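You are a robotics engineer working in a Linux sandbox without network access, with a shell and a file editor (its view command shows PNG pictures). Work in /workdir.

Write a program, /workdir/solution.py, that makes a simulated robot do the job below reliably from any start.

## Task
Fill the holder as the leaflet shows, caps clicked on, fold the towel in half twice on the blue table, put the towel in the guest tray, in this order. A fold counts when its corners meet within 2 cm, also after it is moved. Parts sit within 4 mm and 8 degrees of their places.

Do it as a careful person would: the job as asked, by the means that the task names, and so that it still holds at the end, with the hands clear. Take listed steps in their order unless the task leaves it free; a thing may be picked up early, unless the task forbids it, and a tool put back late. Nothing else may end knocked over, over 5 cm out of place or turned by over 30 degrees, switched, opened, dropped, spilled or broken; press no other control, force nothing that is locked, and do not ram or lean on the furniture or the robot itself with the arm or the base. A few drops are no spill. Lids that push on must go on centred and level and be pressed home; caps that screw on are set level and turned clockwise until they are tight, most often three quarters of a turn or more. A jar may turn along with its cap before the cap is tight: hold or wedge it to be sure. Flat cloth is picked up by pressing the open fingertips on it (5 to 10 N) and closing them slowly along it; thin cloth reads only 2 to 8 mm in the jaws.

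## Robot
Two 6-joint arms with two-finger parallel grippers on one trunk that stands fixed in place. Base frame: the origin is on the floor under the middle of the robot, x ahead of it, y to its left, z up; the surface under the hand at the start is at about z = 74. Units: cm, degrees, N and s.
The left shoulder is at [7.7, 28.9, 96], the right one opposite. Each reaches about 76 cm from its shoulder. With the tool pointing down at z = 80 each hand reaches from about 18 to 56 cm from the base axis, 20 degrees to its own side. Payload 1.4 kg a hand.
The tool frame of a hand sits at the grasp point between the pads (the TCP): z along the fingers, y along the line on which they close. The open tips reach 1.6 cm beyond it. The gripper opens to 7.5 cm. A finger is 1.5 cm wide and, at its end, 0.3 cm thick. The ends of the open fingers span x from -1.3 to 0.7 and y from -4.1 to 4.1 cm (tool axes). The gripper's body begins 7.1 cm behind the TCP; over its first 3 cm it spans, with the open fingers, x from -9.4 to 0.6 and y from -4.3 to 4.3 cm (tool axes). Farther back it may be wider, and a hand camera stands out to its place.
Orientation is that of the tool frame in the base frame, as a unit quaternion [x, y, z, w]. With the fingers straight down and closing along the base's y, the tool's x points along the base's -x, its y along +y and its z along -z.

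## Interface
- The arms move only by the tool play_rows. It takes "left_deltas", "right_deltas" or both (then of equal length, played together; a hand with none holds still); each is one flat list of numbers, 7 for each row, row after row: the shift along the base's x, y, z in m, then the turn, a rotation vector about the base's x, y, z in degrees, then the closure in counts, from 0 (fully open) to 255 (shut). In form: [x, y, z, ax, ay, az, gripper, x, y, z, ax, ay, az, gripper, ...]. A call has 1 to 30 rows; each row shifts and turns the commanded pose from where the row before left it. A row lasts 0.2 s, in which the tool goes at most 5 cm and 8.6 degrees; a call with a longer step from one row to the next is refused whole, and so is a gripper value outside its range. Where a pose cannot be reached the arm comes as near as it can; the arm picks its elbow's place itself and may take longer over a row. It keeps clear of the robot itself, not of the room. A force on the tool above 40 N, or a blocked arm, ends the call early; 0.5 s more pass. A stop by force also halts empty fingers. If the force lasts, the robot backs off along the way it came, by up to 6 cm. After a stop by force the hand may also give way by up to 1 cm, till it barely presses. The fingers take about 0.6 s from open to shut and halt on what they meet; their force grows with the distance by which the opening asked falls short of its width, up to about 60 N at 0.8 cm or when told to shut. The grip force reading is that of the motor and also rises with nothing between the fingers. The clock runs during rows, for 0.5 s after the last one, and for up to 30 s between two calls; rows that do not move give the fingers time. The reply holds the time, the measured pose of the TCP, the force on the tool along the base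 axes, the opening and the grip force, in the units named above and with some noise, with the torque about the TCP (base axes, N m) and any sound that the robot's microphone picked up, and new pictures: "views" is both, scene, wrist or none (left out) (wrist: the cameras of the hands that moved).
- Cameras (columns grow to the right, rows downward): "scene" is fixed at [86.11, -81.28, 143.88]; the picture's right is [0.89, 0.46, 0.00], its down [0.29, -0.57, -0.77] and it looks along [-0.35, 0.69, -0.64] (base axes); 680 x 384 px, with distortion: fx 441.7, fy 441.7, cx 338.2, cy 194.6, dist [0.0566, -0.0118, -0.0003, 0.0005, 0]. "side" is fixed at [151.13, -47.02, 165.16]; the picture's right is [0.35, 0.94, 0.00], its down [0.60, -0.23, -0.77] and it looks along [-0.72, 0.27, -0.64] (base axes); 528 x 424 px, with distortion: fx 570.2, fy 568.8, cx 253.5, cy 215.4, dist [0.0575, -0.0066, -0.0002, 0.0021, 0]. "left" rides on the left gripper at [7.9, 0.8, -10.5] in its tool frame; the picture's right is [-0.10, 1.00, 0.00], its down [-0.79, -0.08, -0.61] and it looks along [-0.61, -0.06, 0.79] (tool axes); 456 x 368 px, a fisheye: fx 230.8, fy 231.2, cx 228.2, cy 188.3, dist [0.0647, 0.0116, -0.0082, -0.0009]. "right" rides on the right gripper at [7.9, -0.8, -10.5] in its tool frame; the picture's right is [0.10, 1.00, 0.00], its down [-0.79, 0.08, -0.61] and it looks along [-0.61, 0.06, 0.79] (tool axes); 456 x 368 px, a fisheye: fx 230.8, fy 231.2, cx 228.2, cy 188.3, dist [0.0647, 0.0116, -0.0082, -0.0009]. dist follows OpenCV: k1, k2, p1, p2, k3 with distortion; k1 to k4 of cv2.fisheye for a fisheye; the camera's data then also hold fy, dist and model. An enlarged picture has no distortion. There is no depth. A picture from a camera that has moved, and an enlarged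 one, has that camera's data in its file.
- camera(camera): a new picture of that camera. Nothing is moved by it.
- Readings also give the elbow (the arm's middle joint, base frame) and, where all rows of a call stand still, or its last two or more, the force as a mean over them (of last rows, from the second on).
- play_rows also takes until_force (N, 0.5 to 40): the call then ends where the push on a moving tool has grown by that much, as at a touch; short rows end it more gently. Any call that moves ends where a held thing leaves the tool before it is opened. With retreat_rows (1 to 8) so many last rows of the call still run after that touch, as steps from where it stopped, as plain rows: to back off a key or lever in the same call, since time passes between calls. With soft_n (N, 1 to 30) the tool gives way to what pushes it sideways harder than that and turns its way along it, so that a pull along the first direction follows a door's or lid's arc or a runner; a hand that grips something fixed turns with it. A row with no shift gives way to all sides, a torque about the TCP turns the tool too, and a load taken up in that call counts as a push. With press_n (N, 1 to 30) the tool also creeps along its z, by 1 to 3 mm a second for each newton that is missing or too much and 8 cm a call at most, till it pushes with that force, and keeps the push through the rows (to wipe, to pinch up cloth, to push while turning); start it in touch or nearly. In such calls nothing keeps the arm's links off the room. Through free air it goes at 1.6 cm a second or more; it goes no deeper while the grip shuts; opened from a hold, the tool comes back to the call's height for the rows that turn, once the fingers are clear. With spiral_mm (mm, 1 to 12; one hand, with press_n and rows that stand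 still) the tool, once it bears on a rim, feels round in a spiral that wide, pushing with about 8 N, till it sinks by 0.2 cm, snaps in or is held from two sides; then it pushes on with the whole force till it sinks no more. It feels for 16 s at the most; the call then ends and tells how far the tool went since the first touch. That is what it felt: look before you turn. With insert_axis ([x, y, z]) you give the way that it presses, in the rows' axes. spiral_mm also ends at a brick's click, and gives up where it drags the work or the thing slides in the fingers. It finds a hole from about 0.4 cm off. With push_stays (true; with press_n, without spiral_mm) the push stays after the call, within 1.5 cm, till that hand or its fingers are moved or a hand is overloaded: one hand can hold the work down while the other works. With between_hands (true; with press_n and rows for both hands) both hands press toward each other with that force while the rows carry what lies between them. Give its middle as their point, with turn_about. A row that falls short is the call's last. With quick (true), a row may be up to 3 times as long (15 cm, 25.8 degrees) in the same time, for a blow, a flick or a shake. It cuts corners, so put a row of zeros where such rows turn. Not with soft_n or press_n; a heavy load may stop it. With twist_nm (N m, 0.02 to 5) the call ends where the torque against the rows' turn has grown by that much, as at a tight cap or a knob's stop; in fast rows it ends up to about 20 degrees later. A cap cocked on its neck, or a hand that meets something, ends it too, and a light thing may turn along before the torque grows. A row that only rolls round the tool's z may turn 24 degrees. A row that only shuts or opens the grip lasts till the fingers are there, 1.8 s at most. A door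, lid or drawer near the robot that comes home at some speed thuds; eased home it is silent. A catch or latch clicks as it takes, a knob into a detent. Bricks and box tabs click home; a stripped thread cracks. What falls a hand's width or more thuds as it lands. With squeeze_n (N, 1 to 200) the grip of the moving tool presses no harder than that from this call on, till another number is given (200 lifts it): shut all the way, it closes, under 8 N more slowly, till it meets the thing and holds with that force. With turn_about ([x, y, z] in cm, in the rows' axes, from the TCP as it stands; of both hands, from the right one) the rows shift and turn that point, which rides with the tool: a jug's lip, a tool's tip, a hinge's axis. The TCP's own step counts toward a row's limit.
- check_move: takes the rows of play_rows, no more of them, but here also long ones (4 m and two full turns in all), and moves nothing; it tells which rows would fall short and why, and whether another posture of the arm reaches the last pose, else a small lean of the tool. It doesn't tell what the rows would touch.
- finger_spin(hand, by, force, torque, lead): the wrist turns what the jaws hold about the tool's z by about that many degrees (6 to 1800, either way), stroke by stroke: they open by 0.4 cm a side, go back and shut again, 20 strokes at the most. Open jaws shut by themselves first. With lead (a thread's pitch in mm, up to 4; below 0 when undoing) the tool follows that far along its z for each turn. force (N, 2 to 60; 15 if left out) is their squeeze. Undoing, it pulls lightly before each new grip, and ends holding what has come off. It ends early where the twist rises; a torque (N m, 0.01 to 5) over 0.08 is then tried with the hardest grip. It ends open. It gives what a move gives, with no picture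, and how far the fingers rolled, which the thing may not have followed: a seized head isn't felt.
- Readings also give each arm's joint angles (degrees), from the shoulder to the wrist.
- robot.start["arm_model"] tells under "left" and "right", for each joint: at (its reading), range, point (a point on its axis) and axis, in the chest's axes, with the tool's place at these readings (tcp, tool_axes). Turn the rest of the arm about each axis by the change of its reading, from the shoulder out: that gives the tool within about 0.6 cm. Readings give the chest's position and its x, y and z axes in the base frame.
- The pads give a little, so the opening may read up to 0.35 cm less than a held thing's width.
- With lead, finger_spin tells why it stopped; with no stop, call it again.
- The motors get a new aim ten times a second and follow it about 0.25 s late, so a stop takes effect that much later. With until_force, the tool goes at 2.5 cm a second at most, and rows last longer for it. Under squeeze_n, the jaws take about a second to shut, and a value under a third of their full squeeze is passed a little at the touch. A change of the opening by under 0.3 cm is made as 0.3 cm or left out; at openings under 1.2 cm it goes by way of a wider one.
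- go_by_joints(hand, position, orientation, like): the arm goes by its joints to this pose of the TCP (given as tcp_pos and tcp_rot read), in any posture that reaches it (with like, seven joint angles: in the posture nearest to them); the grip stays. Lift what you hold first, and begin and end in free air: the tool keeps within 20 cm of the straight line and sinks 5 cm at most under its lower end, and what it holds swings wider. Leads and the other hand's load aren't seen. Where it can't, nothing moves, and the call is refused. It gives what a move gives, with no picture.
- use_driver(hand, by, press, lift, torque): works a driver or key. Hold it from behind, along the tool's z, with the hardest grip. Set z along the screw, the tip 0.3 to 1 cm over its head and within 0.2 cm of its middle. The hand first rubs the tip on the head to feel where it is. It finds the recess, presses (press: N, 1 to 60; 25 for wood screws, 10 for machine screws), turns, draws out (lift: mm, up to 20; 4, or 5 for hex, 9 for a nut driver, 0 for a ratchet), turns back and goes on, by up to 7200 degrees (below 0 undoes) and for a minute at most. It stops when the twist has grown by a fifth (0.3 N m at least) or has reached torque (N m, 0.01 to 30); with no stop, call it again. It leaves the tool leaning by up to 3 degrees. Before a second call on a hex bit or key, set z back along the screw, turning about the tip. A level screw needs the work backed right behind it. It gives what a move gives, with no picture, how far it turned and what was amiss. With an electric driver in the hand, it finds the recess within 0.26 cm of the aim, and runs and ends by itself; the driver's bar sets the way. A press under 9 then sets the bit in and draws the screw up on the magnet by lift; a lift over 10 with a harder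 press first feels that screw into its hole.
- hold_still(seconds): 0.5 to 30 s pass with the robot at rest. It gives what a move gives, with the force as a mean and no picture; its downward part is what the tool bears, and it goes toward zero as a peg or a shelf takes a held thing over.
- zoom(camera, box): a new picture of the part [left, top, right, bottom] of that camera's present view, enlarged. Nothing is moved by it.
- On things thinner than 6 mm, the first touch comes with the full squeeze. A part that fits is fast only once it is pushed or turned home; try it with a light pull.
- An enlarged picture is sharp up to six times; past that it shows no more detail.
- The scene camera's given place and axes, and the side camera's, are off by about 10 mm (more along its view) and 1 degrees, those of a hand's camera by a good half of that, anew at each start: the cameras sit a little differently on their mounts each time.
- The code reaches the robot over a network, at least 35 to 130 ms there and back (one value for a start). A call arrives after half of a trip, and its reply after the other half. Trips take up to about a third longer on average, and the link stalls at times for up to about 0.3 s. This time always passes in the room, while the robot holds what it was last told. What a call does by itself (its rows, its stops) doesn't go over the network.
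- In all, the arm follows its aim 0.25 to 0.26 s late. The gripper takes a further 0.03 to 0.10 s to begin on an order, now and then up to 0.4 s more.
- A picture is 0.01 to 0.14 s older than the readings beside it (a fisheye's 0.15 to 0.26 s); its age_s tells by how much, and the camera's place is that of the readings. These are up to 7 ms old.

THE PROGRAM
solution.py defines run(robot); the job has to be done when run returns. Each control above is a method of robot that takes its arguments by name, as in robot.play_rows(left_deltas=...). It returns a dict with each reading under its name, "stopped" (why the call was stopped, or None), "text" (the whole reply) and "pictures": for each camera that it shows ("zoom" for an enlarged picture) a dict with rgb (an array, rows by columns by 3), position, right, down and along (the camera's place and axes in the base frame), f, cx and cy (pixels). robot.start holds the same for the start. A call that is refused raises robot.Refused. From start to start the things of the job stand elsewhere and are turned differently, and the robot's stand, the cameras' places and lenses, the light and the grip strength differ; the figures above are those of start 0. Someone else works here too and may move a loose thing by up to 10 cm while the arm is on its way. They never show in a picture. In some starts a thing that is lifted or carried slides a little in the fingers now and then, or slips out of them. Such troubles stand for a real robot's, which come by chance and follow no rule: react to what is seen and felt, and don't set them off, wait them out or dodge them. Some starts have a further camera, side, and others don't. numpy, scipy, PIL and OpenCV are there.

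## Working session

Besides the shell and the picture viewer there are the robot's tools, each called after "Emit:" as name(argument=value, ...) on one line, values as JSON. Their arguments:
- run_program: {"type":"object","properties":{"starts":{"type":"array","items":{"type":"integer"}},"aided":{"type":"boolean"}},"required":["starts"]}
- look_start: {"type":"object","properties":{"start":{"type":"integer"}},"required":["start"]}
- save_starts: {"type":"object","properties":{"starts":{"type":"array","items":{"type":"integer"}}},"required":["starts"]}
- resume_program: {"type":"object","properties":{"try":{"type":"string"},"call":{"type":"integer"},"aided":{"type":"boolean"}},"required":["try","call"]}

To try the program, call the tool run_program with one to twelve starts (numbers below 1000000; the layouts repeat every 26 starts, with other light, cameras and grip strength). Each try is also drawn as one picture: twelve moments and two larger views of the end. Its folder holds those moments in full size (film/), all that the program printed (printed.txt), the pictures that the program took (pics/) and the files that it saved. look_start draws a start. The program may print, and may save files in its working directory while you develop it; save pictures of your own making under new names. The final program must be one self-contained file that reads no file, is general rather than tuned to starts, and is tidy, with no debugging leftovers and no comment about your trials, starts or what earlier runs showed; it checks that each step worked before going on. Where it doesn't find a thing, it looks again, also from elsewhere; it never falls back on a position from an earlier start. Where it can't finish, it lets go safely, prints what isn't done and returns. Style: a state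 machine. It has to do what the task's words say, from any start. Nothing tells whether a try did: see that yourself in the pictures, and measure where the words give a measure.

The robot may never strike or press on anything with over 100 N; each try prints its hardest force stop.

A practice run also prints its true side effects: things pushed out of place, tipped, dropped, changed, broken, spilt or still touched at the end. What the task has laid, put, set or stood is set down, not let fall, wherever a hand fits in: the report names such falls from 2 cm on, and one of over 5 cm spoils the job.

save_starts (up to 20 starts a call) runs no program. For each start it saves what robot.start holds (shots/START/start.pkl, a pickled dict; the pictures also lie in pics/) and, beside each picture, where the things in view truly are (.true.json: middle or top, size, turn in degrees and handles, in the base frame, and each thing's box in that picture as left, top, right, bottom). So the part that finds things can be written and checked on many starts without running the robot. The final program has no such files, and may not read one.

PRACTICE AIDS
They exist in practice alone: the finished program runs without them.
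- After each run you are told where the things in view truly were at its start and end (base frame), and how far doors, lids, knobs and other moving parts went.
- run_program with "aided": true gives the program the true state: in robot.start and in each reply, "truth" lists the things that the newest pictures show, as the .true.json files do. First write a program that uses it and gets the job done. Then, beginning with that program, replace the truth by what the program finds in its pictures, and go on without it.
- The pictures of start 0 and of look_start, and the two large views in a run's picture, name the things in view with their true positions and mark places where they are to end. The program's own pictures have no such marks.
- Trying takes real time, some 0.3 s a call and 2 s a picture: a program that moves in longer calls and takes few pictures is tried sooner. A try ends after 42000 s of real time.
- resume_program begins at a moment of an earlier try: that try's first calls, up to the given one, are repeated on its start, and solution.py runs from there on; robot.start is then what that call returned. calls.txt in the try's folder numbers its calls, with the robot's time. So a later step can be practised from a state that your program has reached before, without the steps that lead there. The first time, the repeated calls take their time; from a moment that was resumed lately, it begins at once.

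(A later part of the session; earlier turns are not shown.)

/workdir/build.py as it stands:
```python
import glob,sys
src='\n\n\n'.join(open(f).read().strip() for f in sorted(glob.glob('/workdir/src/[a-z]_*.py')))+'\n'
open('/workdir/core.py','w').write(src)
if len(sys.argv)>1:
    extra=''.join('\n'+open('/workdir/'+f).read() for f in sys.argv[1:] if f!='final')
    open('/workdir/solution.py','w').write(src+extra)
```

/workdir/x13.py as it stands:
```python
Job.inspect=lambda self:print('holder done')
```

```bash
cd /workdir && cat src/j_job.py
```

```text
# ---------------------------------------------------------------------------------------------
# The state machine
# ---------------------------------------------------------------------------------------------

MOST_UNFOLDINGS = 110
MOST_TRIES = 4
MOST_TROUBLES = 35
MOST_PICKS = 60
SHORT_SEARCH, LONG_SEARCH = 12, 50


class Job:
    def __init__(self, robot):
        self.link = Link(robot)
        self.scene, self.arms = unknown_scene(self.link)
        self.way = self.missing = None
        self.troubles = self.searches = self.picks = self.shifts = self.folds = self.refolds = self.tries = 0
        self.towel = self.tips = self.top = self.ends = self.open_side = self.laid_at = None
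        self.spread_site = self.fold_site = self.lane = None
        self.unfoldings, self.let_go_at = [], []
        self.surveyed = False
        self.chance = np.random.default_rng(0)

    def survey(self):
        """Maps the table with all cameras and calibrates the arms on it."""
        scene, arms = self.scene, self.arms = unknown_scene(self.link)
        views = []
        for camera in self.link.fixed_cameras:
            views.append(scene.view(camera, self.link.picture(camera)))
            scene.observe(views[-1])
        views += [arm.look() for arm in arms]
        for ahead in grid([45], [0, 25, -25], [TABLE_Z]):
            views += look_with_either(arms, ahead, 0.3) if scene.holder_mark is None else []
        if scene.holder_mark is None:
            raise Trouble('the holder is not to be seen')
        scene.find_fixtures(views)
        for arm in arms[::-1]:
            arm.other.park()
            holder = place(scene.holder)
            things = np.mean([scene.foot(thing) for thing in scene.things if thing.support > 0.45] or [holder], 0)
            targets = [things, holder] if arm.hand == 'left' else [holder, carry(scene.holder, [20, -12, 0])]
            views += filter(None, (look_at(arm, target) for target in (targets + [(things + holder) / 2]) * 2))
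        scene.find_fixtures(views)
        if scene.table is None or scene.tray is None or len(scene.last_known) > 2:
            raise Trouble('the pictures give no clear map of the table')
        self.surveyed = True
        return 'choose'

    @property
    def wanted(self):
        """The kinds of bottle that are not yet in the holder, the far end first."""
        return [kind for kind in BOTTLES[::-1] if not self.scene.seated(kind)]

    @property
    def uncapped(self):
        return [bottle for bottle in map(self.scene.seated, BOTTLES[3::-1]) if bottle and not bottle.capped]

    def target(self, kind):
        """Where a thing of this kind goes next, and the bottle that a cap would go on."""
        if kind != CAP:
            return self.scene.hole(kind), None
        return self.scene.foot(self.uncapped[0]) + CAP_SEAT * UP, self.uncapped[0]

    def choose(self):
        """Bottles first, then caps. A thing that cannot soon be found or gripped waits till the rest is done."""
        scene, stages = self.scene, (self.wanted, [CAP] * bool(self.uncapped))
        if not any(stages):
            return 'inspect'
        if self.picks >= MOST_PICKS:
            return 'give_up'
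        self.missing = next((kind for kinds in stages for kind in kinds if not scene.loose(kind)), None)
        for kinds in stages:
            if self.missing in kinds and self.searches < SHORT_SEARCH:
                return 'search'
            ways = (plan_carry(self.arms, thing, *self.target(kind)) for kind in kinds for thing in scene.loose(kind))
            self.way = min(filter(None, ways), key=lambda way: way.cost - way.thing.urgency, default=None)
            if self.way:
                return 'pick'
        return 'work_free' if self.missing is None else 'search'

    def search(self):
        """Takes another look at a doubtful sighting, lengthwise if the thing lies, or else at unseen table."""
        scene, thing = self.scene, self.scene.doubtful(self.missing)
        self.searches += 1
        scene.into_shade |= self.missing == CAP and thing is None
        if self.searches > SHORT_SEARCH + 8 * bool(thing) and not self.shifts:
            return 'shift_towel'
        target = carry(scene.pose(thing), middle_of(thing.kind)) if thing else scene.place_to_search(self.missing)
        if target is None or self.searches > LONG_SEARCH:
            return 'give_up' if self.searches > SHORT_SEARCH else 'choose'
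        if thing:
            thing.checks += 1
        end_unclear = thing and not thing.oriented
        if not (end_unclear and look_with_either(self.arms, target, 1.0, CLOSE_VIEW, level(scene.heading(thing)))):
            look_with_either(self.arms, target, 1.0 if thing else 0.3)
        return 'choose'

    def work_free(self):
        """None of the things that are left can be gripped: one is drawn into the open, or the towel is taken away."""
        scene = self.scene
        thing = self.chance.choice([thing for kind in self.wanted + [CAP] for thing in scene.loose(kind)])
        strokes = [stroke for arm in self.arms for stroke in rake_strokes(arm, thing)]
        self.picks, self.searches = self.picks + 3, 0
        if self.shifts < 2 and scene.heap_gap(scene.foot(thing) + UP) < (3 if strokes else 7):
            return 'shift_towel'
        if strokes:
            rake(thing, *min(strokes, key=lambda stroke: stroke[0])[1:])
        else:
            scene.lose(thing, scene.foot(thing))
        return 'choose'

    def pick(self):
        self.picks, self.searches = self.picks + 1, 0
        self.way.thing.failures += 1
        pick_up(self.way)
        return 'put'

    def put(self):
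        if not self.way.final:
            set_down(self.way)
        elif self.way.thing.kind == CAP:
            press_cap(self.way, self.target(CAP)[1])
        else:
            seat_bottle(self.way)
        return 'choose'

    def recover(self):
        """After trouble: find out what the hands still hold, get clear of the work and look."""
        self.lay_towel_down()
        self.unfoldings.append('setback')
        for arm in self.arms:
            if arm.load and self.way.snapped:
                self.target(CAP)[1].capped = True
                let_go(arm)
            arm.rise()
            if arm.load and not arm.has_load:
                self.scene.lose(arm.load, load_foot(arm))
                arm.load = None
            if arm.load:
                return 'replan'
        return 'survey' if not self.surveyed else 'choose' if self.scene.sought else 'view_towel'

    def lay_towel_down(self):
        """A towel that is left hanging might slide off the table, so one hand lays it out as after a shake."""
        holding = [arm for arm in self.arms if holds_cloth(arm)]
        hangs = self.lane is not None and any(nip_of(arm)[2] > TABLE_Z + 14 for arm in holding)
        course = plan_rescue(holding, self.lane) if hangs else None
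        if course:
            course.arm.other.grip(4.2, 3)
            course.arm.other.park()
            sweep({course.arm: course.poses()})
            release([course.arm])
            self.laid_at, self.tries = self.lane.mean(0), MOST_TRIES
        elif any(map(pinching, self.arms)):
            put_down(list(filter(pinching, self.arms)))

    def replan(self):
        """The hand still holds its load: it tries once more, then sets the thing down to grip it anew."""
        way, arm = self.way, self.way.arm
        check_load(arm)
        target, bottle = self.target(arm.load.kind)
        held = {(arm, way.slant): (0, way.pick)}
        again = cheapest_carry(way.thing, held, target, grasp_options([arm], arm.load.kind, target, 1.0, [bottle]), True)
        if again is None or way.setbacks:
            again = relay([arm], way.thing, held) or relay([arm], way.thing, held, None, 90) or again
        if again is None:
            raise Trouble(f'there is no place for the {NAMES[arm.load.kind]}')
        self.way, again.setbacks = again, way.setbacks + 1
        return 'put'

    def look_at_towel(self):
        scene = self.scene
        scene.into_shade = False
        around = self.towel.middle if self.towel else scene.heap.mean(0) if len(scene.heap) else spot_towel(self.arms)
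        around, self.laid_at = at_height(around, TABLE_Z) if self.laid_at is None else self.laid_at, None
        self.towel = survey_towel(self.arms, around, 2 ** self.folds)
        return self.towel

    def best_tips(self):
        """The towel's tips, those first that are most like corners; chance keeps a vain try from repeating."""
        return sorted(self.tips, key=lambda tip: self.chance.normal(0, 0.1) + 0.5 * self.just_held(tip)
                      - tip.likeness - norm(tip.point - self.towel.middle) / 25)

    def just_held(self, tip):
        return any(norm((tip.point - nip)[:2]) < 8 for nip in self.let_go_at)

    @property
    def stuck(self):
        """Whether the last two tries have both ended in a setback."""
        return self.unfoldings[-3:].count('setback') > 1

    def shift_towel(self):
        """A thing that is nowhere to be seen may lie under the towel, and one beside it may be out of the fingers' reach."""
        scene, towel = self.scene, self.look_at_towel()
        self.tips = towel.tips()
        lanes = carry(sites(scene, 28, 16)[0], [(8, 9, 0), (8, -9, 0)])
        lanes = lanes[np.argsort(abs(norm(lanes.mean(1) - towel.middle) - 30) + abs(scene.inset(lanes) - 19).max(1))[:3]]
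        course = plan_shake(self.arms, self.best_tips(), lanes)
        if course is None:
            raise Trouble('no tip of the towel is within reach')
        shake_out(course, towel)
        self.shifts, self.laid_at = self.shifts + 1, lanes[0].mean(0)
        scene.find_heap(self.look_at_towel().views + fixed_views(self.link, scene))
        for kind in self.wanted + [CAP]:
            scene.search_anew(kind, towel.middle)
        return 'choose'

    def inspect(self):
        """Looks whether the holder is filled as it should be; from then on only the towel and the tray matter."""
        scene = self.scene
        views = [view for kind in (ORANGE, PINK) for view in look_with_either(self.arms, scene.hole(kind) + 4 * UP, 0.5)]
        for bottle in map(scene.seated, BOTTLES):
            if scene.absent(views, bottle):
                scene.lose(bottle, scene.foot(bottle))
                return 'choose'
        scene.things, scene.sought = [thing for thing in scene.things if thing.seated], ()
        self.troubles, self.unfoldings = 0, []
        look_at_tray(self.arms)
        return 'view_towel'

    def view_towel(self):
        """Judges from the towel's outline how far the folding has got. An untidy towel is opened and folded again."""
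        towel = self.look_at_towel()
        if self.scene.tray_moved(towel.views) or self.fold_site is None:
            self.spread_site, self.fold_site = spreading_site(self.arms), folding_site(self.arms)
            self.lane = shaking_lane(self.scene, *self.spread_site)
        self.tips, self.top = towel.tips(), None
        if self.folds:
            near_side, depth, length, least_depth = towel.box(self.open_side)
            self.ends = Corner.pair(near_side, length)[::self.fold_site[1]]
            in_tray = self.scene.within_tray(towel.points).min() > -2
            leeway = 1.5 + in_tray + 0.3 * self.refolds
            neat = (least_depth > SHORT / 2 - 0.8 * leeway and depth < FOLDED_DEPTH + 0.7 * in_tray + leeway
                    and self.tries < MOST_TRIES)
            if neat and self.folds == 2 and abs(length - LONG / 2 - 0.5) < leeway:
                return 'finish' if in_tray else 'stow'
            if neat and abs(length - LONG - 1) < leeway:
                self.folds = 1
                return 'fold_across'
            self.refolds += 1
            self.top = LAYER * np.clip(round(LONG * SHORT / towel.area), 2, 4) + TRAY_FLOOR * in_tray
        self.folds = self.tries = 0
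        if len(self.unfoldings) >= MOST_UNFOLDINGS:
            return 'give_up'
        return 'shake_out' if self.top else 'fold_lengthwise'

    def shake_out(self):
        """A towel that is folded, or that has stayed doubled through an earlier shake, is taken by its top layer."""
        top = self.top or 2 * LAYER * (self.unfoldings.count('shake') % 2)
        tips = self.best_tips()
        course = plan_shake(self.arms, tips, [self.lane], top) or plan_shake(self.arms, tips, halves(self.lane), top)
        if course is None and self.unfoldings[-3:] == ['setback'] * 3:
            return 'give_up'
        if course is None:
            raise Trouble('no tip of the towel is within reach')
        self.unfoldings.append('shake')
        self.let_go_at = [place(course.poses()[0])]
        shake_out(course, self.towel)
        self.laid_at, self.let_go_at = self.lane.mean(0), []
        return 'view_towel'

    def spread_out(self):
        """Lifts the towel by two tips that lie far apart; those that hung lowest the last time are the surest."""
        site, depth = self.spread_site
        least = 0.1 if self.unfoldings[-1:] == ['shake'] else 0.65
        pairs = [pair for pair in combinations(self.tips, 2) if norm(pair[0].point - pair[1].point) > SHORT + 3
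                 and self.towel.promise(*pair) > (2 if all(map(self.just_held, pair)) else least)]
        uphill = site[:3, 0] * 0.03 * (self.unfoldings[-1:] != ['shake'])
        pairs.sort(key=lambda pair: (pair[0].point + pair[1].point) @ uphill - self.towel.promise(*pair)
                   + self.chance.normal(0, 0.05))
        plans = (plan_spread(self.arms, pair, site) for pair in pairs)
        courses = next(filter(None, plans), None) if 'shake' in self.unfoldings[-5:] and not self.stuck else None
        if courses is None:
            return 'shake_out'
        self.unfoldings.append('spread')
        self.let_go_at = [place(course.poses()[0]) for course in courses]
        spread_out(courses, self.towel, site, depth)
        self.let_go_at = [nip_of(arm) for arm in self.arms]
        self.laid_at = carry(site, [depth / 2, 0, 0])
        return 'view_towel'

    def fold_lengthwise(self):
        site, flap_side = self.fold_site
        worth_trying = self.towel.area > 0.45 * LONG * SHORT and self.unfoldings[-3:] != ['fold'] * 3 and not self.stuck
        least = max(0.85 - 0.01 * len(self.unfoldings), FLAT)
        plan = plan_fold(self.arms, self.towel, self.best_tips(), site, least) if worth_trying else None
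        if plan is None:
            return 'spread_out'
        self.unfoldings.append('fold')
        edge = fold_lengthwise(*plan, site, flap_side, least + 0.1)
        if edge is None:
            lay_out(plan[0], *self.spread_site)
            self.let_go_at = [nip_of(arm) for arm in self.arms]
            self.laid_at = carry(self.spread_site[0], [SHORT / 2, 0, 0])
        else:
            self.folds, self.open_side, self.laid_at = 1, azimuth(edge[:3, 0]), carry(edge, [SHORT / 4, 0, 0])
        return 'view_towel'

    def fold_across(self):
        self.tries += 1
        fold_across(self.arms, *self.ends)
        self.tries = 0
        self.folds, self.laid_at = 2, carry(self.ends[1].pose, [SHORT / 4, -self.ends[1].side * LONG / 4, 0])
        return 'view_towel'

    def stow(self):
        corner = self.ends[1]
        self.tries += 1
        look_at_tray(self.arms)
        arm, stance = take_stack(self.arms, corner)
        self.open_side = lay_stack(arm, corner.side, stance)
        self.tries, self.laid_at = 0, place(self.scene.tray) + 0.8 * UP
        return 'view_towel'

    def finish(self):
        self.withdraw()
        print('Done: the holder is filled and the folded towel lies in the tray.')

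    def give_up(self):
        self.withdraw()
        for kind in BOTTLES:
            bottle = self.scene.seated(kind)
            if bottle is None:
                print(f'Not done: the {NAMES[kind]} is not in the holder.')
            if kind != PURPLE and not (bottle and bottle.capped):
                print(f'Not done: the {NAMES[kind]} has no cap on.')
        print('Not done: the towel does not lie neatly folded in the tray.')

    def withdraw(self):
        """Sets down what the hands still hold and takes them away from the work."""
        for arm in self.arms:
            try:
                if arm.load or pinching(arm):
                    put_down([arm])
                arm.park()
            except Trouble as trouble:
                print(f'The {arm.hand} arm stays where it is: {trouble}.')

    STATES = ('survey', 'choose', 'search', 'pick', 'put', 'recover', 'replan', 'work_free', 'shift_towel', 'inspect',
              'view_towel', 'shake_out', 'spread_out', 'fold_lengthwise', 'fold_across', 'stow', 'finish', 'give_up')

    def work(self, state):
        """Runs the states, each of which names the next one."""
        while state in self.STATES:
            try:
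                state = getattr(self, state)()
            except Trouble as trouble:
                print(f'Setback in {state}: {trouble}.')
                self.troubles += 1
                state = 'recover' if self.troubles < MOST_TROUBLES else 'give_up'


def run(robot):
    Job(robot).work('survey')
```

```bash
cd /workdir && cat dev.py; cat resume.txt
```

```text
# ---- development instrumentation only ----
import pickle as _pk, time as _tm, sys as _sys, os as _os, traceback as _tb, types as _ty, glob as _gl
np.set_printoptions(precision=2,suppress=True,linewidth=200,legacy='1.25')
_LOG=open('log.txt','w'); _T0=_tm.time(); _TR={'all':[],'n0':0}; _CALLS=[]
def L(*a):
    print(*a,file=_LOG); _LOG.flush()
def ncall(): return _TR['n0']+len(_CALLS)
_call=Link.call
def _logged(self,control,**k):
    r=_call(self,control,**k); _CALLS.append((control,k,{a:({c:{x:y for x,y in d.items() if x!='rgb'} for c,d in b.items()} if a=='pictures' else b) for a,b in r.items()}))
    if r.get('truth'): _TR['all']=r['truth']
    n=ncall(); fn=[f.name for f in _tb.extract_stack()[-9:-1] if f.name not in('play','run','_logged','_logged2','<module>','g','<genexpr>','<listcomp>','work','w_')][-3:]
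    if control=='play_rows':
        o={a:b for a,b in k.items() if 'deltas' not in a}; hs=[h for h in HANDS if h+'_deltas' in k]
        extra=[l[:90] for l in r['text'].split('\n') if any(w in l for w in('heard','short'))]
        L(n,'t%.0f'%r['time_s'],'>'.join(fn),len(k[hs[0]+'_deltas'])//7,o or '',*['%s %s F%s gap %s/%s'%(h[0],np.array(r[h+'_tcp_pos']),np.array(r[h+'_wrist_force']),r[h+'_finger_gap'],r[h+'_finger_force']) for h in hs],(r['stopped'] or '')[:75],*extra)
    else: L(n,control,*k.values(),'>'.join(fn))
    for c,p in (r.get('pictures') or {}).items():
        if p.get('rgb') is not None:
            _os.makedirs('my',exist_ok=True); cv2.imwrite('my/%03d_%s.png'%(n,c),p['rgb'][...,::-1])
    return r
Link.call=_logged
def truth(name): return [t for t in _TR['all'] if name in t['name']]
def near(p,d=3.5): return [(t['name'][-12:],t['centre'],t['tilt']) for t in _TR['all'] if 'centre' in t and norm(np.array(t['centre'])-p)<d and 'tilt' in t]
def after(owner,name,note):
    f=getattr(owner,name) if owner else globals()[name]
    def w_(*a,**k):
        r=f(*a,**k); L('     ',name,*note(r,*a)); return r
    if owner: setattr(owner,name,w_)
    else: globals()[name]=w_
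after(Arm,'approach',lambda r,arm,goal,*a:(difference(goal,arm.pose),))
after(None,'check_load',lambda q,arm:(place(arm.grasp),'foot',place(arm.pose@arm.grasp),near(place(arm.pose))))
def _snap(job,state):
    _sys.modules[__name__]=m=_ty.ModuleType(__name__); m.__dict__.update(globals())
    rb,job.link.robot=job.link.robot,None; pics=job.link.readings.pop('pictures',None)
    _os.makedirs('snap',exist_ok=True)
    for h,l in job.scene.calibration.lights.items():
        if len(l)>=12: l[:]=[None]*12
    try: _pk.dump((job,state,ncall()),open('snap/%03d.pkl'%ncall(),'wb'))
    except Exception as e: L('snap failed',repr(e))
    job.link.robot=rb
    if pics is not None: job.link.readings['pictures']=pics
class _Un(_pk.Unpickler):
    def find_class(self,m,n): return globals()[n] if n in globals() and 'numpy' not in m and m!='builtins' else super().find_class(m,n)
def resumed(robot):
    robot.start.setdefault('pictures',{})
    p=[l for l in open('/workdir/resume.txt').read().split() if l.split('/')[0].split('_')[1]==_os.getcwd().split('/')[-1].split('_')[1]][-1]
    p,_,at=p.partition(':'); job,state,n=_Un(open('/workdir/runs/'+p,'rb')).load(); _TR['n0']=int(at or n)
    job.link.robot=robot; job.link.readings.update(robot.start); _TR['all']=robot.start.get('truth') or []
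    fresh=Job(robot); job.troubles=0; job.surveyed=True; job.link.fixed_cameras=[c for c in('side','scene') if c in job.scene.blues]
    for old,new in ((job,fresh),(job.scene,fresh.scene),(job.link,fresh.link),*zip(job.arms,fresh.arms)):
        for k,v in vars(new).items(): old.__dict__.setdefault(k,v)
    for a in job.arms if at else (): a.command,a.closure,a.lag,a.drift=a.read_pose,255*(1-min(a.gap,7.5)/7.5),np.zeros(6),np.eye(4)
    return job,state
def _note(job,name,r):
    w=getattr(job,'way',None)
    if name.startswith('choose') and r=='pick': L('   way',NAMES[w.thing.kind],w.arm.hand,'slant',w.slant,w.pick,w.put,'cost %.1f'%w.cost,'final',w.final,'at',job.scene.foot(w.thing),'to',w.target)
    if name in('survey','search'): L('   things',[(t.kind,job.scene.foot(t)[:2].round(1).tolist(),round(t.support,1)) for t in job.scene.things])
def _wrap(name):
    f=getattr(Job,name)
    def g(self):
        if _tm.time()-_T0>_CAP and name in('spread_out','search'): raise RuntimeError('time cap')
        L('==',name,'call',ncall(),'real %.0f'%(_tm.time()-_T0)); _snap(self,name)
        try: r=f(self)
        except Trouble as e: L('   TROUBLE',e); raise
        _note(self,name,r); return r
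    setattr(Job,name,g)
for _n in getattr(Job,'STATES',('survey','choose_bottle','choose_cap','pick','put')): _wrap(_n)
def main(robot):
    job,state=resumed(robot) if robot.start.get('time_s',1)>0 else (Job(robot),'survey')
    job.work(state)
def run(robot):
    _pk.dump(dict(robot.start),open('start.pkl','wb'))
    try: main(robot)
    except Exception: L(_tb.format_exc()); print(_tb.format_exc().splitlines()[-1])
    finally: _pk.dump(_CALLS,open('calls.pkl','wb'))
for _k,_v in dict(votes=0,checks=0).items(): setattr(Thing,_k,_v)
# towel logging
def TC(): return np.array(_TR.get('towel',{'own_corners':np.zeros((4,3))})['own_corners'])
_logged0=Link.call
def _logged2(self,control,**k):
    r=_logged0(self,control,**k)
    if truth('towel'): _TR['towel']=truth('towel')[0]
    return r
Link.call=_logged2
def tell(tag):
    c=TC(); D=lambda i,j:round(norm((c[i]-c[j])[:2]),1); L('  ##',tag,c.tolist(),'open',_TR.get('towel',{}).get('lies_open'),'d03,12',D(0,3),D(1,2),'01,23',D(0,1),D(2,3),'02,13',D(0,2),D(1,3))
def which(p):
    d=norm((TC()-p)[:,:2]); return 'c%d:%.1f'%(d.argmin(),d.min())
def local(corner,d=5): 
    c=carry(inverse(corner.pose),TC())*(1,corner.side,1); return {i:x.round(1).tolist() for i,x in enumerate(c) if norm(x[:2])<d}
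def draw_towel(job):
    f=job.towel; c=f.middle; k=.16; ax=np.arange(-28,28,k); P=grid(ax+c[0],ax+c[1],[f.cells[0,0,2]]).reshape(len(ax),len(ax),3)[::-1,::-1]
    W=np.array([(v.label_at(P)<DARK)*norm(P-v.eye)**-12*1e20+1e-9 for v in f.views]); I=np.array([v.sample(v.image,v.project(P)) for v in f.views])
    im=((I*W[...,None]).sum(0)/W.sum(0)[...,None]).astype(np.uint8).copy(); px=lambda p:(int((28-p[1]+c[1])/k),int((28-p[0]+c[0])/k))
    for p in f.cells[f.mask&~ndimage.binary_erosion(f.mask)][::2]: cv2.circle(im,px(p),0,(0,255,0))
    for j,p in enumerate(TC()): cv2.circle(im,px(p),3,(255,0,0),-1); cv2.putText(im,str(j),px(p+[.6,-.6,0]),0,.5,(255,0,0),1)
    for t in job.tips if not job.folds else (): cv2.line(im,px(t.corner.point),px(carry(t.corner.pose,[0,-4*t.corner.side,0])),(0,255,255),2) if t.flat else cv2.line(im,px(t.point),px(t.point+4*t.likeness*level(t.outward)),(255,255,255),2)
    cv2.putText(im,'%s:%d %s'%(_os.getcwd().split('start')[-1],ncall(),job.unfoldings[-1:]),(3,340),0,.55,(255,255,0),2); cv2.imwrite('t%03d.png'%ncall(),im[...,::-1])
_note0=_note
def _note(job,name,r):
    _note0(job,name,r)
    if name=='view_towel':
        f=job.towel; tell('view area %.0f views %d -> %s'%(f.area,len(f.views),r)); draw_towel(job)
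        if job.open_side is not None and (job.folds or job.refolds>_TR.get('rf',0)): _TR['rf']=job.refolds; L('  ## box',np.round(f.box(job.open_side)[1:],1),'tray',round(job.scene.within_tray(f.points).min(),1))
        if not job.folds: L('  ## tips',[(which(t.point),round(t.corner.score,2),round(float(t.fill),2),round(t.striped,1)) for t in job.tips])
after(None,'stretch',lambda r,arms:('##',round(r,1),'z',TC()[:,2]))
def keep(name,c,v): _sys.modules[__name__].__dict__.update(globals()); _pk.dump((name,c,v,TC()),open('snap/look%03d.pkl'%ncall(),'wb'))
_look=Arm.look
def _look2(self): _TR['view']=v=_look(self); return v
Arm.look=_look2
after(None,'sight_corner',lambda r,arm,c,n,*a:('##',arm.hand,'score %.2f'%r.score,'moved',difference(c.pose,r.pose)[[0,1,5]].round(1),local(r),keep('sight%d'%n,r,_TR['view']) or ''))
_take_hold=take_hold
def take_hold(*P):
    n=ncall(); _take_hold(*P)
    for p in P:
        arm,h=p.arm,p.corner.hem(p.facing)
        L('      nip_hem ## op',p.grip.opening,arm.hand,'calls',ncall()-n,'gap',arm.gap,arm.reading('finger_force'),'stray',p.stray[:2].round(1),'nip',(carry(inverse(h.pose),nip_of(arm))*(1,h.side,1)).round(1),'tilt',round(np.degrees(np.arcsin(arm.pose[:3,2]@h.pose[:3,0]))),'side',h.side,local(h,8))
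after(None,'release',lambda r,arms,*a:(tell('released') or '',))
_fitted=Corner.fitted
def _fit2(self,views,layers=1,reach=2.5,swing=12):
    r=_fitted(self,views,layers,reach,swing)
    if 'fold_lengthwise' in [f.name for f in _tb.extract_stack()[-3:]]: L('      lower ## score %.2f'%r.score,'moved',difference(self.pose,r.pose)[[0,1,5]].round(1),local(r))
    return r
Corner.fitted=_fit2
_sweep=sweep
def stage(): return next((f.name for f in _tb.extract_stack()[::-1] if f.name in('fold_lengthwise','fold_across','stow','cycle')),None)
def film(arm,c,half):
    for cam in [x for x in ('side','scene') if x in arm.scene.blues and _os.path.exists('/workdir/FILM')][:1]:
        v=_TR[cam]=_TR.get(cam) or View(arm.link.call('camera',camera=cam)['pictures'][cam])
        px=v.project(c); s=half*v.scale(c); box=np.clip(np.r_[px-s,px+s],0,np.r_[v.size,v.size])
        if min(box[2:]-box[:2])>20: cv2.imwrite('o%04d_%s_%s.png'%(ncall(),stage()[-4:],cam[:2]),arm.link.call('zoom',camera=cam,box=[int(b) for b in box])['pictures']['zoom']['rgb'][...,::-1])
def sweep(paths,speed=3.0,held=True):
    arm=next(iter(paths)); st=stage()
    if st and nip_of(arm)[2]<TABLE_Z+3 and held: film(arm,nip_of(arm),11)
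    _sweep(paths,speed,held)
    if st:
        c=np.mean([nip_of(a) for a in paths],0); h=c[2]-TABLE_Z; film(arm,c-h/2*UP,26 if len(paths)>1 else 11+h/3)
def _slim(v): return {k:(x.astype(np.uint8) if k=='image' else x) for k,x in vars(v).items()}
View.__getstate__=_slim
# fold diagnostics
_release=release
def release(arms,opening=3.0,ways_out=None):
    fr=_sys._getframe(1); name,V=fr.f_code.co_name,fr.f_locals
    refs={'fold_lengthwise':lambda:V['seen'],'fold_across':lambda:[V['end']]}.get(name,lambda:[])()
    for arm,c in zip(arms,refs): L('      laid ##',arm.hand,'nip',(carry(inverse(c.pose),nip_of(arm))*(1,c.side,1)).round(1),'lean',round(np.degrees(np.arcsin(-c.side*arm.pose[:3,2]@c.pose[:3,1]))),local(c))
    _release(arms,opening,ways_out)
    for arm,c in zip(arms,refs):
        v=arm.look(); L('      after ##',local(c)); keep(name,c,v)
_START=int(_os.getcwd().split('start')[-1]) if 'start' in _os.getcwd() else 0
_CAP=1700
064_start168/snap/343.pkl
064_start180/snap/398.pkl
064_start170/snap/777.pkl
058_start107/snap/396.pkl
080_start218/snap/359.pkl:380
080_start222/snap/333.pkl:333
093_start258/snap/446.pkl:446
114_start276/snap/902.pkl:902
142_start402/snap/315.pkl
142_start410/snap/247.pkl
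142_start411/snap/173.pkl
```

```bash
cd /workdir && grep -n "== choose" runs/149_start438/log.txt | tail -8; ls runs/149_start438/snap | tr '\n' ' '; sed -n 195,222p runs/148_start438/calls.txt | tr '\n' ';'
```

```text
316:== choose call 224 real 378
341:== choose call 240 real 422
360:== choose call 250 real 442
365:== choose call 252 real 445
370:== choose call 254 real 448
377:== choose call 256 real 451
402:== choose call 272 real 495
434:== choose call 294 real 552
000.pkl 031.pkl 042.pkl 053.pkl 063.pkl 074.pkl 086.pkl 097.pkl 107.pkl 118.pkl 127.pkl 141.pkl 152.pkl 166.pkl 177.pkl 191.pkl 200.pkl 201.pkl 210.pkl 224.pkl 233.pkl 240.pkl 249.pkl 250.pkl 252.pkl 254.pkl 256.pkl 265.pkl 272.pkl 281.pkl 294.pkl 195 306.0 s camera;196 311.1 s play_rows;197 311.2 s camera;198 313.4 s play_rows;199 313.5 s camera;200 315.4 s play_rows;201 315.5 s camera;202 317.3 s play_rows;203 319.2 s play_rows;204 319.3 s camera;205 324.1 s play_rows;206 324.3 s camera;207 325.8 s play_rows;208 325.9 s camera;209 328.0 s play_rows;210 329.9 s play_rows;211 331.7 s play_rows;212 332.7 s play_rows;213 334.6 s play_rows;214 335.9 s play_rows;215 337.1 s play_rows;216 340.0 s play_rows;217 340.8 s play_rows;218 341.9 s play_rows;219 342.1 s camera;220 343.3 s play_rows;221 348.4 s play_rows;222 352.8 s play_rows;
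```

```bash
cd /workdir && echo "149_start438/snap/224.pkl:228" >> resume.txt && python build.py dev.py x13.py && ls FILM 2>/dev/null
```

```text
(no output)
```

Emit:
resume_program(try="148_start438", call=228, aided=true)

```text
start 438: the program ran to its end; ended at 427 s after 42 calls; force stops 0; side effects: none; picture: runs/150_start438/film.png
truly, at the start (base frame, cm): mini shampoo bottle middle [42.3, 26.1, 77.6], turned 59.0 degrees; mini hair oil bottle middle [43.4, 36.0, 77.6], turned 115.0 degrees; mini body wash bottle middle [31.2, 13.5, 77.6], turned -23.0 degrees; mini lotion bottle middle [35.2, 33.9, 77.6], turned 50.0 degrees; talc shaker middle [37.2, 17.1, 77.3], turned 14.0 degrees; bottle cap middle [22.3, 21.0, 74.8], turned -13.0 degrees; bottle cap middle [21.9, 36.5, 74.8], turned 140.0 degrees; bottle cap middle [20.2, 8.8, 74.8], turned 11.0 degrees; bottle cap middle [21.3, -0.1, 74.8], turned 116.0 degrees; towel middle [33.7, -10.0, 76.6], its own corners [[34.3, -0.1, 74.3], [28.2, -11.3, 74.3], [25.1, -14.6, 78.3], [42.1, -1.0, 74.3]], 23% lying open; blue table top [49.0, -2.0, 74.0], turned -90.0 degrees; tray top [44.0, -30.3, 74.5], turned -91.0 degrees; bottle holder middle [47.5, -2.0, 75.2], turned -90.0 degrees; leaflet middle [64.8, 5.8, 87.3], turned -93.0 degrees; guest tray middle [44.0, -30.3, 75.4], turned -91.0 degrees
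truly, at the end (base frame, cm): mini shampoo bottle middle [47.5, 9.2, 78.4], turned -21.0 degrees; mini hair oil bottle middle [47.6, 3.5, 78.4], turned 43.0 degrees; mini body wash bottle middle [47.6, -2.0, 78.4], turned -18.0 degrees; mini lotion bottle middle [47.4, -7.5, 78.4], turned 0.0 degrees; talc shaker middle [47.4, -13.3, 78.1], turned -21.0 degrees; bottle cap middle [47.4, -7.5, 81.9], turned 35.0 degrees; bottle cap middle [47.6, -2.0, 81.9], turned -175.0 degrees; bottle cap middle [47.6, 3.5, 81.9], turned 125.0 degrees; bottle cap middle [47.5, 9.2, 81.9], turned -179.0 degrees; towel middle [33.7, -10.0, 76.6], its own corners [[34.3, -0.1, 74.3], [28.2, -11.3, 74.3], [25.1, -14.6, 78.3], [42.1, -1.0, 74.3]], 23% lying open; blue table top [49.0, -2.0, 74.0], turned -90.0 degrees; tray top [44.0, -30.3, 74.5], turned -91.0 degrees; bottle holder middle [47.5, -2.0, 75.2], turned -90.0 degrees; leaflet middle [64.8, 5.8, 87.3], turned -93.0 degrees; guest tray middle [44.0, -30.3, 75.4], turned -91.0 degrees
Setback in pick: the cap is not as it was seen before.
Setback in pick: something holds the left arm back.
holder done
```

```bash
cd /workdir && cut -c1-230 runs/150_start438/log.txt
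```

```text
== pick call 228 real 341
229 t372 pick_up>travel>pass_through 14  l [32.18 30.32 85.59] F[-0.7  0.4  0. ] gap 4.9/0.1 
230 camera left _look2>look>picture
   TROUBLE the cap is not as it was seen before
== recover call 230 real 344
== choose call 230 real 344
== search call 230 real 344
231 t374 look_at>travel>pass_through 5  l [39.67 30.37 90.71] F[-1.7  0.4  0.2] gap 7.51/0.1 
232 camera left _look2>look>picture
   things [(4, [47.0, -13.5], 18.0), (3, [47.1, -7.8], 23.6), (2, [47.0, -2.2], 22.0), (1, [47.2, 3.4], 21.2), (0, [47.0, 9.2], 13.2), (5, [15.4, 7.9], 0.6)]
== choose call 232 real 346
== search call 232 real 346
233 t377 look_at>travel>pass_through 9  l [24.37  8.09 88.82] F[ 0.8 -1.2 -0.4] gap 7.51/0.1 
234 camera left _look2>look>picture
   things [(4, [47.0, -13.5], 18.0), (3, [47.1, -7.8], 23.6), (2, [47.0, -2.2], 22.0), (1, [47.2, 3.4], 21.2), (0, [47.0, 9.1], 14.0), (5, [15.3, 7.9], 1.4)]
== choose call 234 real 349
   way cap left slant -40.0 [0. 0.] [78.  0.] cost 17.8 final True at [15.29  7.88 74.  ] to [46.96  9.13 81.  ]
== pick call 234 real 351
235 t380 look_at>travel>pass_through 1  l [24.43  7.97 88.36] F[-0.4  0.2  0.9] gap 7.51/0.1 
236 camera left _look2>look>picture
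237 t382 pick_up>travel>pass_through 8  l [20.12  8.   85.56] F[-1.2  0.6  1. ] gap 4.9/0.0 
238 camera left _look2>look>picture
239 t385 pick>pick_up>approach 7  l [20.17  8.13 78.02] F[-0.9  0.8  0. ] gap 4.9/0.1 
      approach [-0.08  0.04  0.03 -0.27 -0.02 -0.15]
240 camera left _look2>look>picture
241 t386 pick>pick_up>approach 12  l [16.35  9.88 78.17] F[-0.3 -0.5  0.1] gap 4.9/0.1  left hand out of reach, approached as far as the arm can: row 4 (row 4: the arm would meet
242 t387 pick>pick_up>approach 8  l [16.35  9.88 78.17] F[ 0.2  0.3 -0.2] gap 4.9/0.1  left hand out of reach, approached as far as the arm can: row 1 (row 1: the arm would meet
243 t389 pick>pick_up>approach 7  l [18.26  7.13 75.7 ] F[-0.7  0.3  0.9] gap 4.9/0.1 
   TROUBLE something holds the left arm back
== recover call 243 real 361
244 t391 recover>rise>line 6  l [18.3   7.24 85.3 ] F[ 1.4 -0.2 -0.4] gap 4.9/0.0 
== choose call 244 real 362
   way cap left slant -32.0 [0. 0.] [62.91  0.  ] cost 16.0 final True at [15.34  7.9  74.  ] to [46.95  9.05 81.  ]
== pick call 244 real 364
245 t395 look_at>travel>pass_through 9  l [24.25  9.02 87.95] F[-0.6  0.6 -1. ] gap 7.51/0.1 
246 camera left _look2>look>picture
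247 t398 pick_up>travel>pass_through 8  l [20.23  8.12 85.46] F[-1.7 -0.1  0.7] gap 4.9/0.0 
248 camera left _look2>look>picture
249 t400 pick>pick_up>approach 7  l [20.12  7.95 78.22] F[-1.4 -0.6  0.3] gap 4.9/0.0 
      approach [ 0.01 -0.06  0.17 -0.07 -0.63 -0.33]
250 camera left _look2>look>picture
251 t403 pick>pick_up>approach 8  l [16.37  7.9  76.1 ] F[ 1.1 -0.4 -0.5] gap 4.9/0.1 
      approach [ 0.12 -0.09  0.07 -0.17  0.33 -0.66]
252 camera left _look2>look>picture
253 t405 pick>pick_up>grip 1 {'squeeze_n': 45} l [16.18  8.04 75.99] F[-0.5  0.6 -0.2] gap 2.38/44.2 
254 t406 pick_up>rise>line 2  l [19.56  8.17 75.94] F[-1.  -0.5  0.4] gap 2.38/43.6 
255 t408 pick_up>rise>line 6  l [19.6   8.23 85.96] F[-0.1  0.6  0. ] gap 2.38/43.4 
256 camera left _look2>look>picture
      check_load [-0.71  0.    1.98] foot [18.71  8.   83.96] [('bottle cap', [19.4, 8.5, 84.9], 1)]
== put call 256 real 380
257 t411 bring>travel>pass_through 11  l [47.6   9.5  86.46] F[-3.4  1.1 -0.6] gap 2.38/43.5 
258 camera left _look2>look>picture
      check_load [-0.71  0.    1.98] foot [47.    9.06 84.69] [('bottle cap', [47.6, 9.4, 85.6], 1)]
259 t413 press_cap>fit_in>approach 3  l [47.54  9.3  85.64] F[ 0.5 -0.4  0.1] gap 2.38/43.1 
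      approach [ 0.07 -0.01  0.37  0.18 -0.67 -0.6 ]
260 camera left _look2>look>picture
261 t415 press_cap>fit_in>approach 5  l [47.27  9.18 84.27] F[ 0.7 -0.9 -0.2] gap 2.38/43.3 
      approach [-0.09 -0.07 -0.08  0.01  0.41  0.37]
262 t417 fit_in>feel_round>line 6  l [47.36  9.15 82.94] F[-1.4  0.6  0.4] gap 2.38/43.8 
263 t418 press_cap>fit_in>line 1  l [47.48  9.22 82.84] F[-3.   0.9  0.7] gap 2.38/43.8 
264 t420 put>press_cap>push 6  l [47.67  9.43 82.57] F[0.2 0.5 7.5] gap 2.38/44.0 
265 t421 put>press_cap>push 3  l [47.59  9.39 82.46] F[ 1.2 -0.3 14.9] gap 2.38/43.3 
266 t422 put>press_cap>push 3  l [47.65  9.44 82.25] F[ 2.1 -0.4 17.9] gap 2.38/43.4  heard: snap
267 t425 put>press_cap>push 11  l [47.45  9.25 82.8 ] F[-1.   0.6  0.3] gap 2.38/43.7 
268 t426 press_cap>let_go>grip 1  l [47.5   9.23 82.89] F[-0.3  0.1 -0.1] gap 3.5/0.1 
269 t427 press_cap>rise>line 1  l [47.37  9.27 84.45] F[-2.7  0.1  0.3] gap 3.5/0.0 
270 camera left _look2>look>picture
== choose call 270 real 413
```

```bash
cd /workdir && python build.py final && python lint.py; grep -n -i -E "start|trial|earlier|debug|truth|open\(|pickle|imwrite|print\(|TODO" solution.py; sed -n 1,60p solution.py
```

```text
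unused []
long [] 47
230:    for colour, start, end in PALETTE:
231:        along = np.subtract(end, start)
232:        share = np.clip((chroma - start) @ along / (along @ along), 0, 1)
233:        distance[:, colour] = np.minimum(distance[:, colour], norm(chroma - start - share[:, None] * along))
393:    start = cv2.convexHull(pixels.astype(np.float32), returnPoints=False)[:, 0]
394:    end = np.roll(start, -1)
395:    sides = pixels[end] - pixels[start]
400:    return points[start[k]] * (1 - share) + points[end[k]] * share, unit(np.c_[sides[k, 1], -sides[k, 0]])
1375:        self.readings = dict(robot.start)
1376:        self.fixed_cameras = [camera for camera in ('side', 'scene') if camera in robot.start['pictures']]
1393:        start = shortfall = 0
1395:            parts = {arm: np.array(part[start:start + 30], float) for arm, part in rows.items()}
1403:            start, shortfall = start + played, shortfall + sum(amount for _, amount in short.values())
1406:            if reply['stopped'] or start >= max(map(len, rows.values())):
1506:        start, shares = self.angles, np.linspace(0, 1, 13)[:, None]
1507:        needed = min(0.8, *(self.room(np.array([start, goal])) - 0.4))
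1508:        if self.room(start + (goal - start) * shares).min() >= needed:
1509:            return [start, goal]
1510:        middle = self.calibration.true_links(self.hand, (start + goal) / 2)[6]
1516:        for via in sorted(vias, key=lambda via: norm(via - start) + norm(via - goal)):
1517:            if self.room(np.r_[start + (via - start) * shares, via + (goal - via) * shares]).min() >= needed:
1518:                return [start, via, goal]
1571:    def leg(self, start, end, speed):
1572:        return between(start, end, eased(self.row_count(np.array([start, end]), speed)))[1:]
1605:    def push(self, start, point, forces):
1606:        """From the command `start`, at which it just touches, the tool bears down on a point with these forces."""
1607:        angles = self.linkage.solve(start)[0]
1608:        strain = self.linkage.strain(angles, carry(start @ inverse(self.pose), point), -UP)
1686:STARTS = ((-0.22, 0, 0), (-0.22, 0.3, 0), (-0.22, -0.3, 0))
1706:    """Looks at a point from a posture that is near at hand yet unlike the earlier ones, and along an axis if given."""
1708:    earlier = np.array([shot[1] for shot in arm.calibration.shots[arm.hand]])
1709:    news = norm((angles[:, None] - earlier) * (1.5, 1.5, 1.5, 1, 1, 0.6)).min(1)
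2042:    for start in carry(turn(2, way.put[0]), STARTS) + depth * UP:
2043:        arm.approach(over(start + 1.5 * UP))
2045:        arm.approach(over(start + 0.6 * UP), 0.7)
2046:        sunk = feel_round(way, lambda offset: over(start + offset - 1.1 * UP), target() + depth * UP)
2051:        arm.line(arm.lifted(over(start + 3 * UP), arm.gap))
2257:        footprint = Footprint(views or fixed_views(arms[0].link, arms[0].scene), around, around[2] + LAYER * layers / 2)
2284:    footprint = Footprint(fixed_views(link, scene), carry(scene.holder, [0, -15, 0]), TABLE_Z + 1)
2318:        self.start = np.array([[min(3.5, along + 2), -1, 10, leans[0], EASY], [along, shut_at, 0, self.lean, FIRM]])
2335:    return np.r_[grip.start, peel], np.r_[lay, arc]
2344:    return np.r_[grip.start, arc, arc[-1:] + (0, -2.5, 3.5, 0, 0)]
2349:    return np.r_[grip.start, stroke(grip.along + np.array([0, 0.6, 1.7, 3.4]), -grip.hem - np.array([0, 3, 8, 12]),
2558:    """Both arms' courses for the first fold and the corners they start from, if a long edge lies flat."""
2587:        ways.append(way(SHEET_GRIP, place(corner.frames(SHEET_GRIP.start)[1]), corner.heading + 90 * corner.side, 1.5))
2593:        pinches = raised(hem.frames(grip.start)[1], np.array([0, 4, 10.5]))
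2643:        for start, end in (lane, lane[::-1]):
2644:            points = np.r_[nip + (start + height * UP - nip) * shares, np.linspace(start + height * UP, end + 2 * UP, 7)[1:]]
2745:        self.stance = inverse(corner.hem(facing).frames(grip.start)[1]) @ poses[1]
3238:        """A towel that is folded, or that has stayed doubled through an earlier shake, is taken by its top layer."""
3307:        print('Done: the holder is filled and the folded towel lies in the tray.')
3314:                print(f'Not done: the {NAMES[kind]} is not in the holder.')
3316:                print(f'Not done: the {NAMES[kind]} has no cap on.')
3317:        print('Not done: the towel does not lie neatly folded in the tray.')
3327:                print(f'The {arm.hand} arm stays where it is: {trouble}.')
3338:                print(f'Setback in {state}: {trouble}.')
"""Fill the bottle holder, click the caps on, fold the towel twice and lay it in the guest tray.

The cameras calibrate the arms on the things that stand on the table; a state machine then works
through the job and looks after every step. Units: cm, degrees, N. Poses are 4 x 4 matrices.
"""
import re
from itertools import combinations, permutations, product

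import cv2
import numpy as np
from scipy import ndimage
from scipy.spatial import cKDTree
from scipy.spatial.transform import Rotation

HANDS = ('left', 'right')
UP = np.array([0.0, 0.0, 1.0])
TABLE_Z = 74.0


class Trouble(Exception):
    """A step did not go as planned; the state machine decides what comes next."""


# ---------------------------------------------------------------------------------------------
# Geometry
# ---------------------------------------------------------------------------------------------

def norm(v):
    return np.linalg.norm(v, axis=-1)


def unit(v):
    return v / (norm(v)[..., None] + 1e-12)


def wrap(degrees):
    return (degrees + 180) % 360 - 180


def azimuth(v):
    return np.degrees(np.arctan2(v[..., 1], v[..., 0]))


def level(degrees):
    """The level unit vector with this azimuth."""
    a = np.radians(degrees)
    return np.stack([np.cos(a), np.sin(a), 0 * a], -1)


def at_height(point, z):
    return np.array([point[0], point[1], z], float)


def shift(v):
    v = np.asarray(v, float)
    pose = np.tile(np.eye(4), v.shape[:-1] + (1, 1))
    pose[..., :3, 3] = v
    return pose
```

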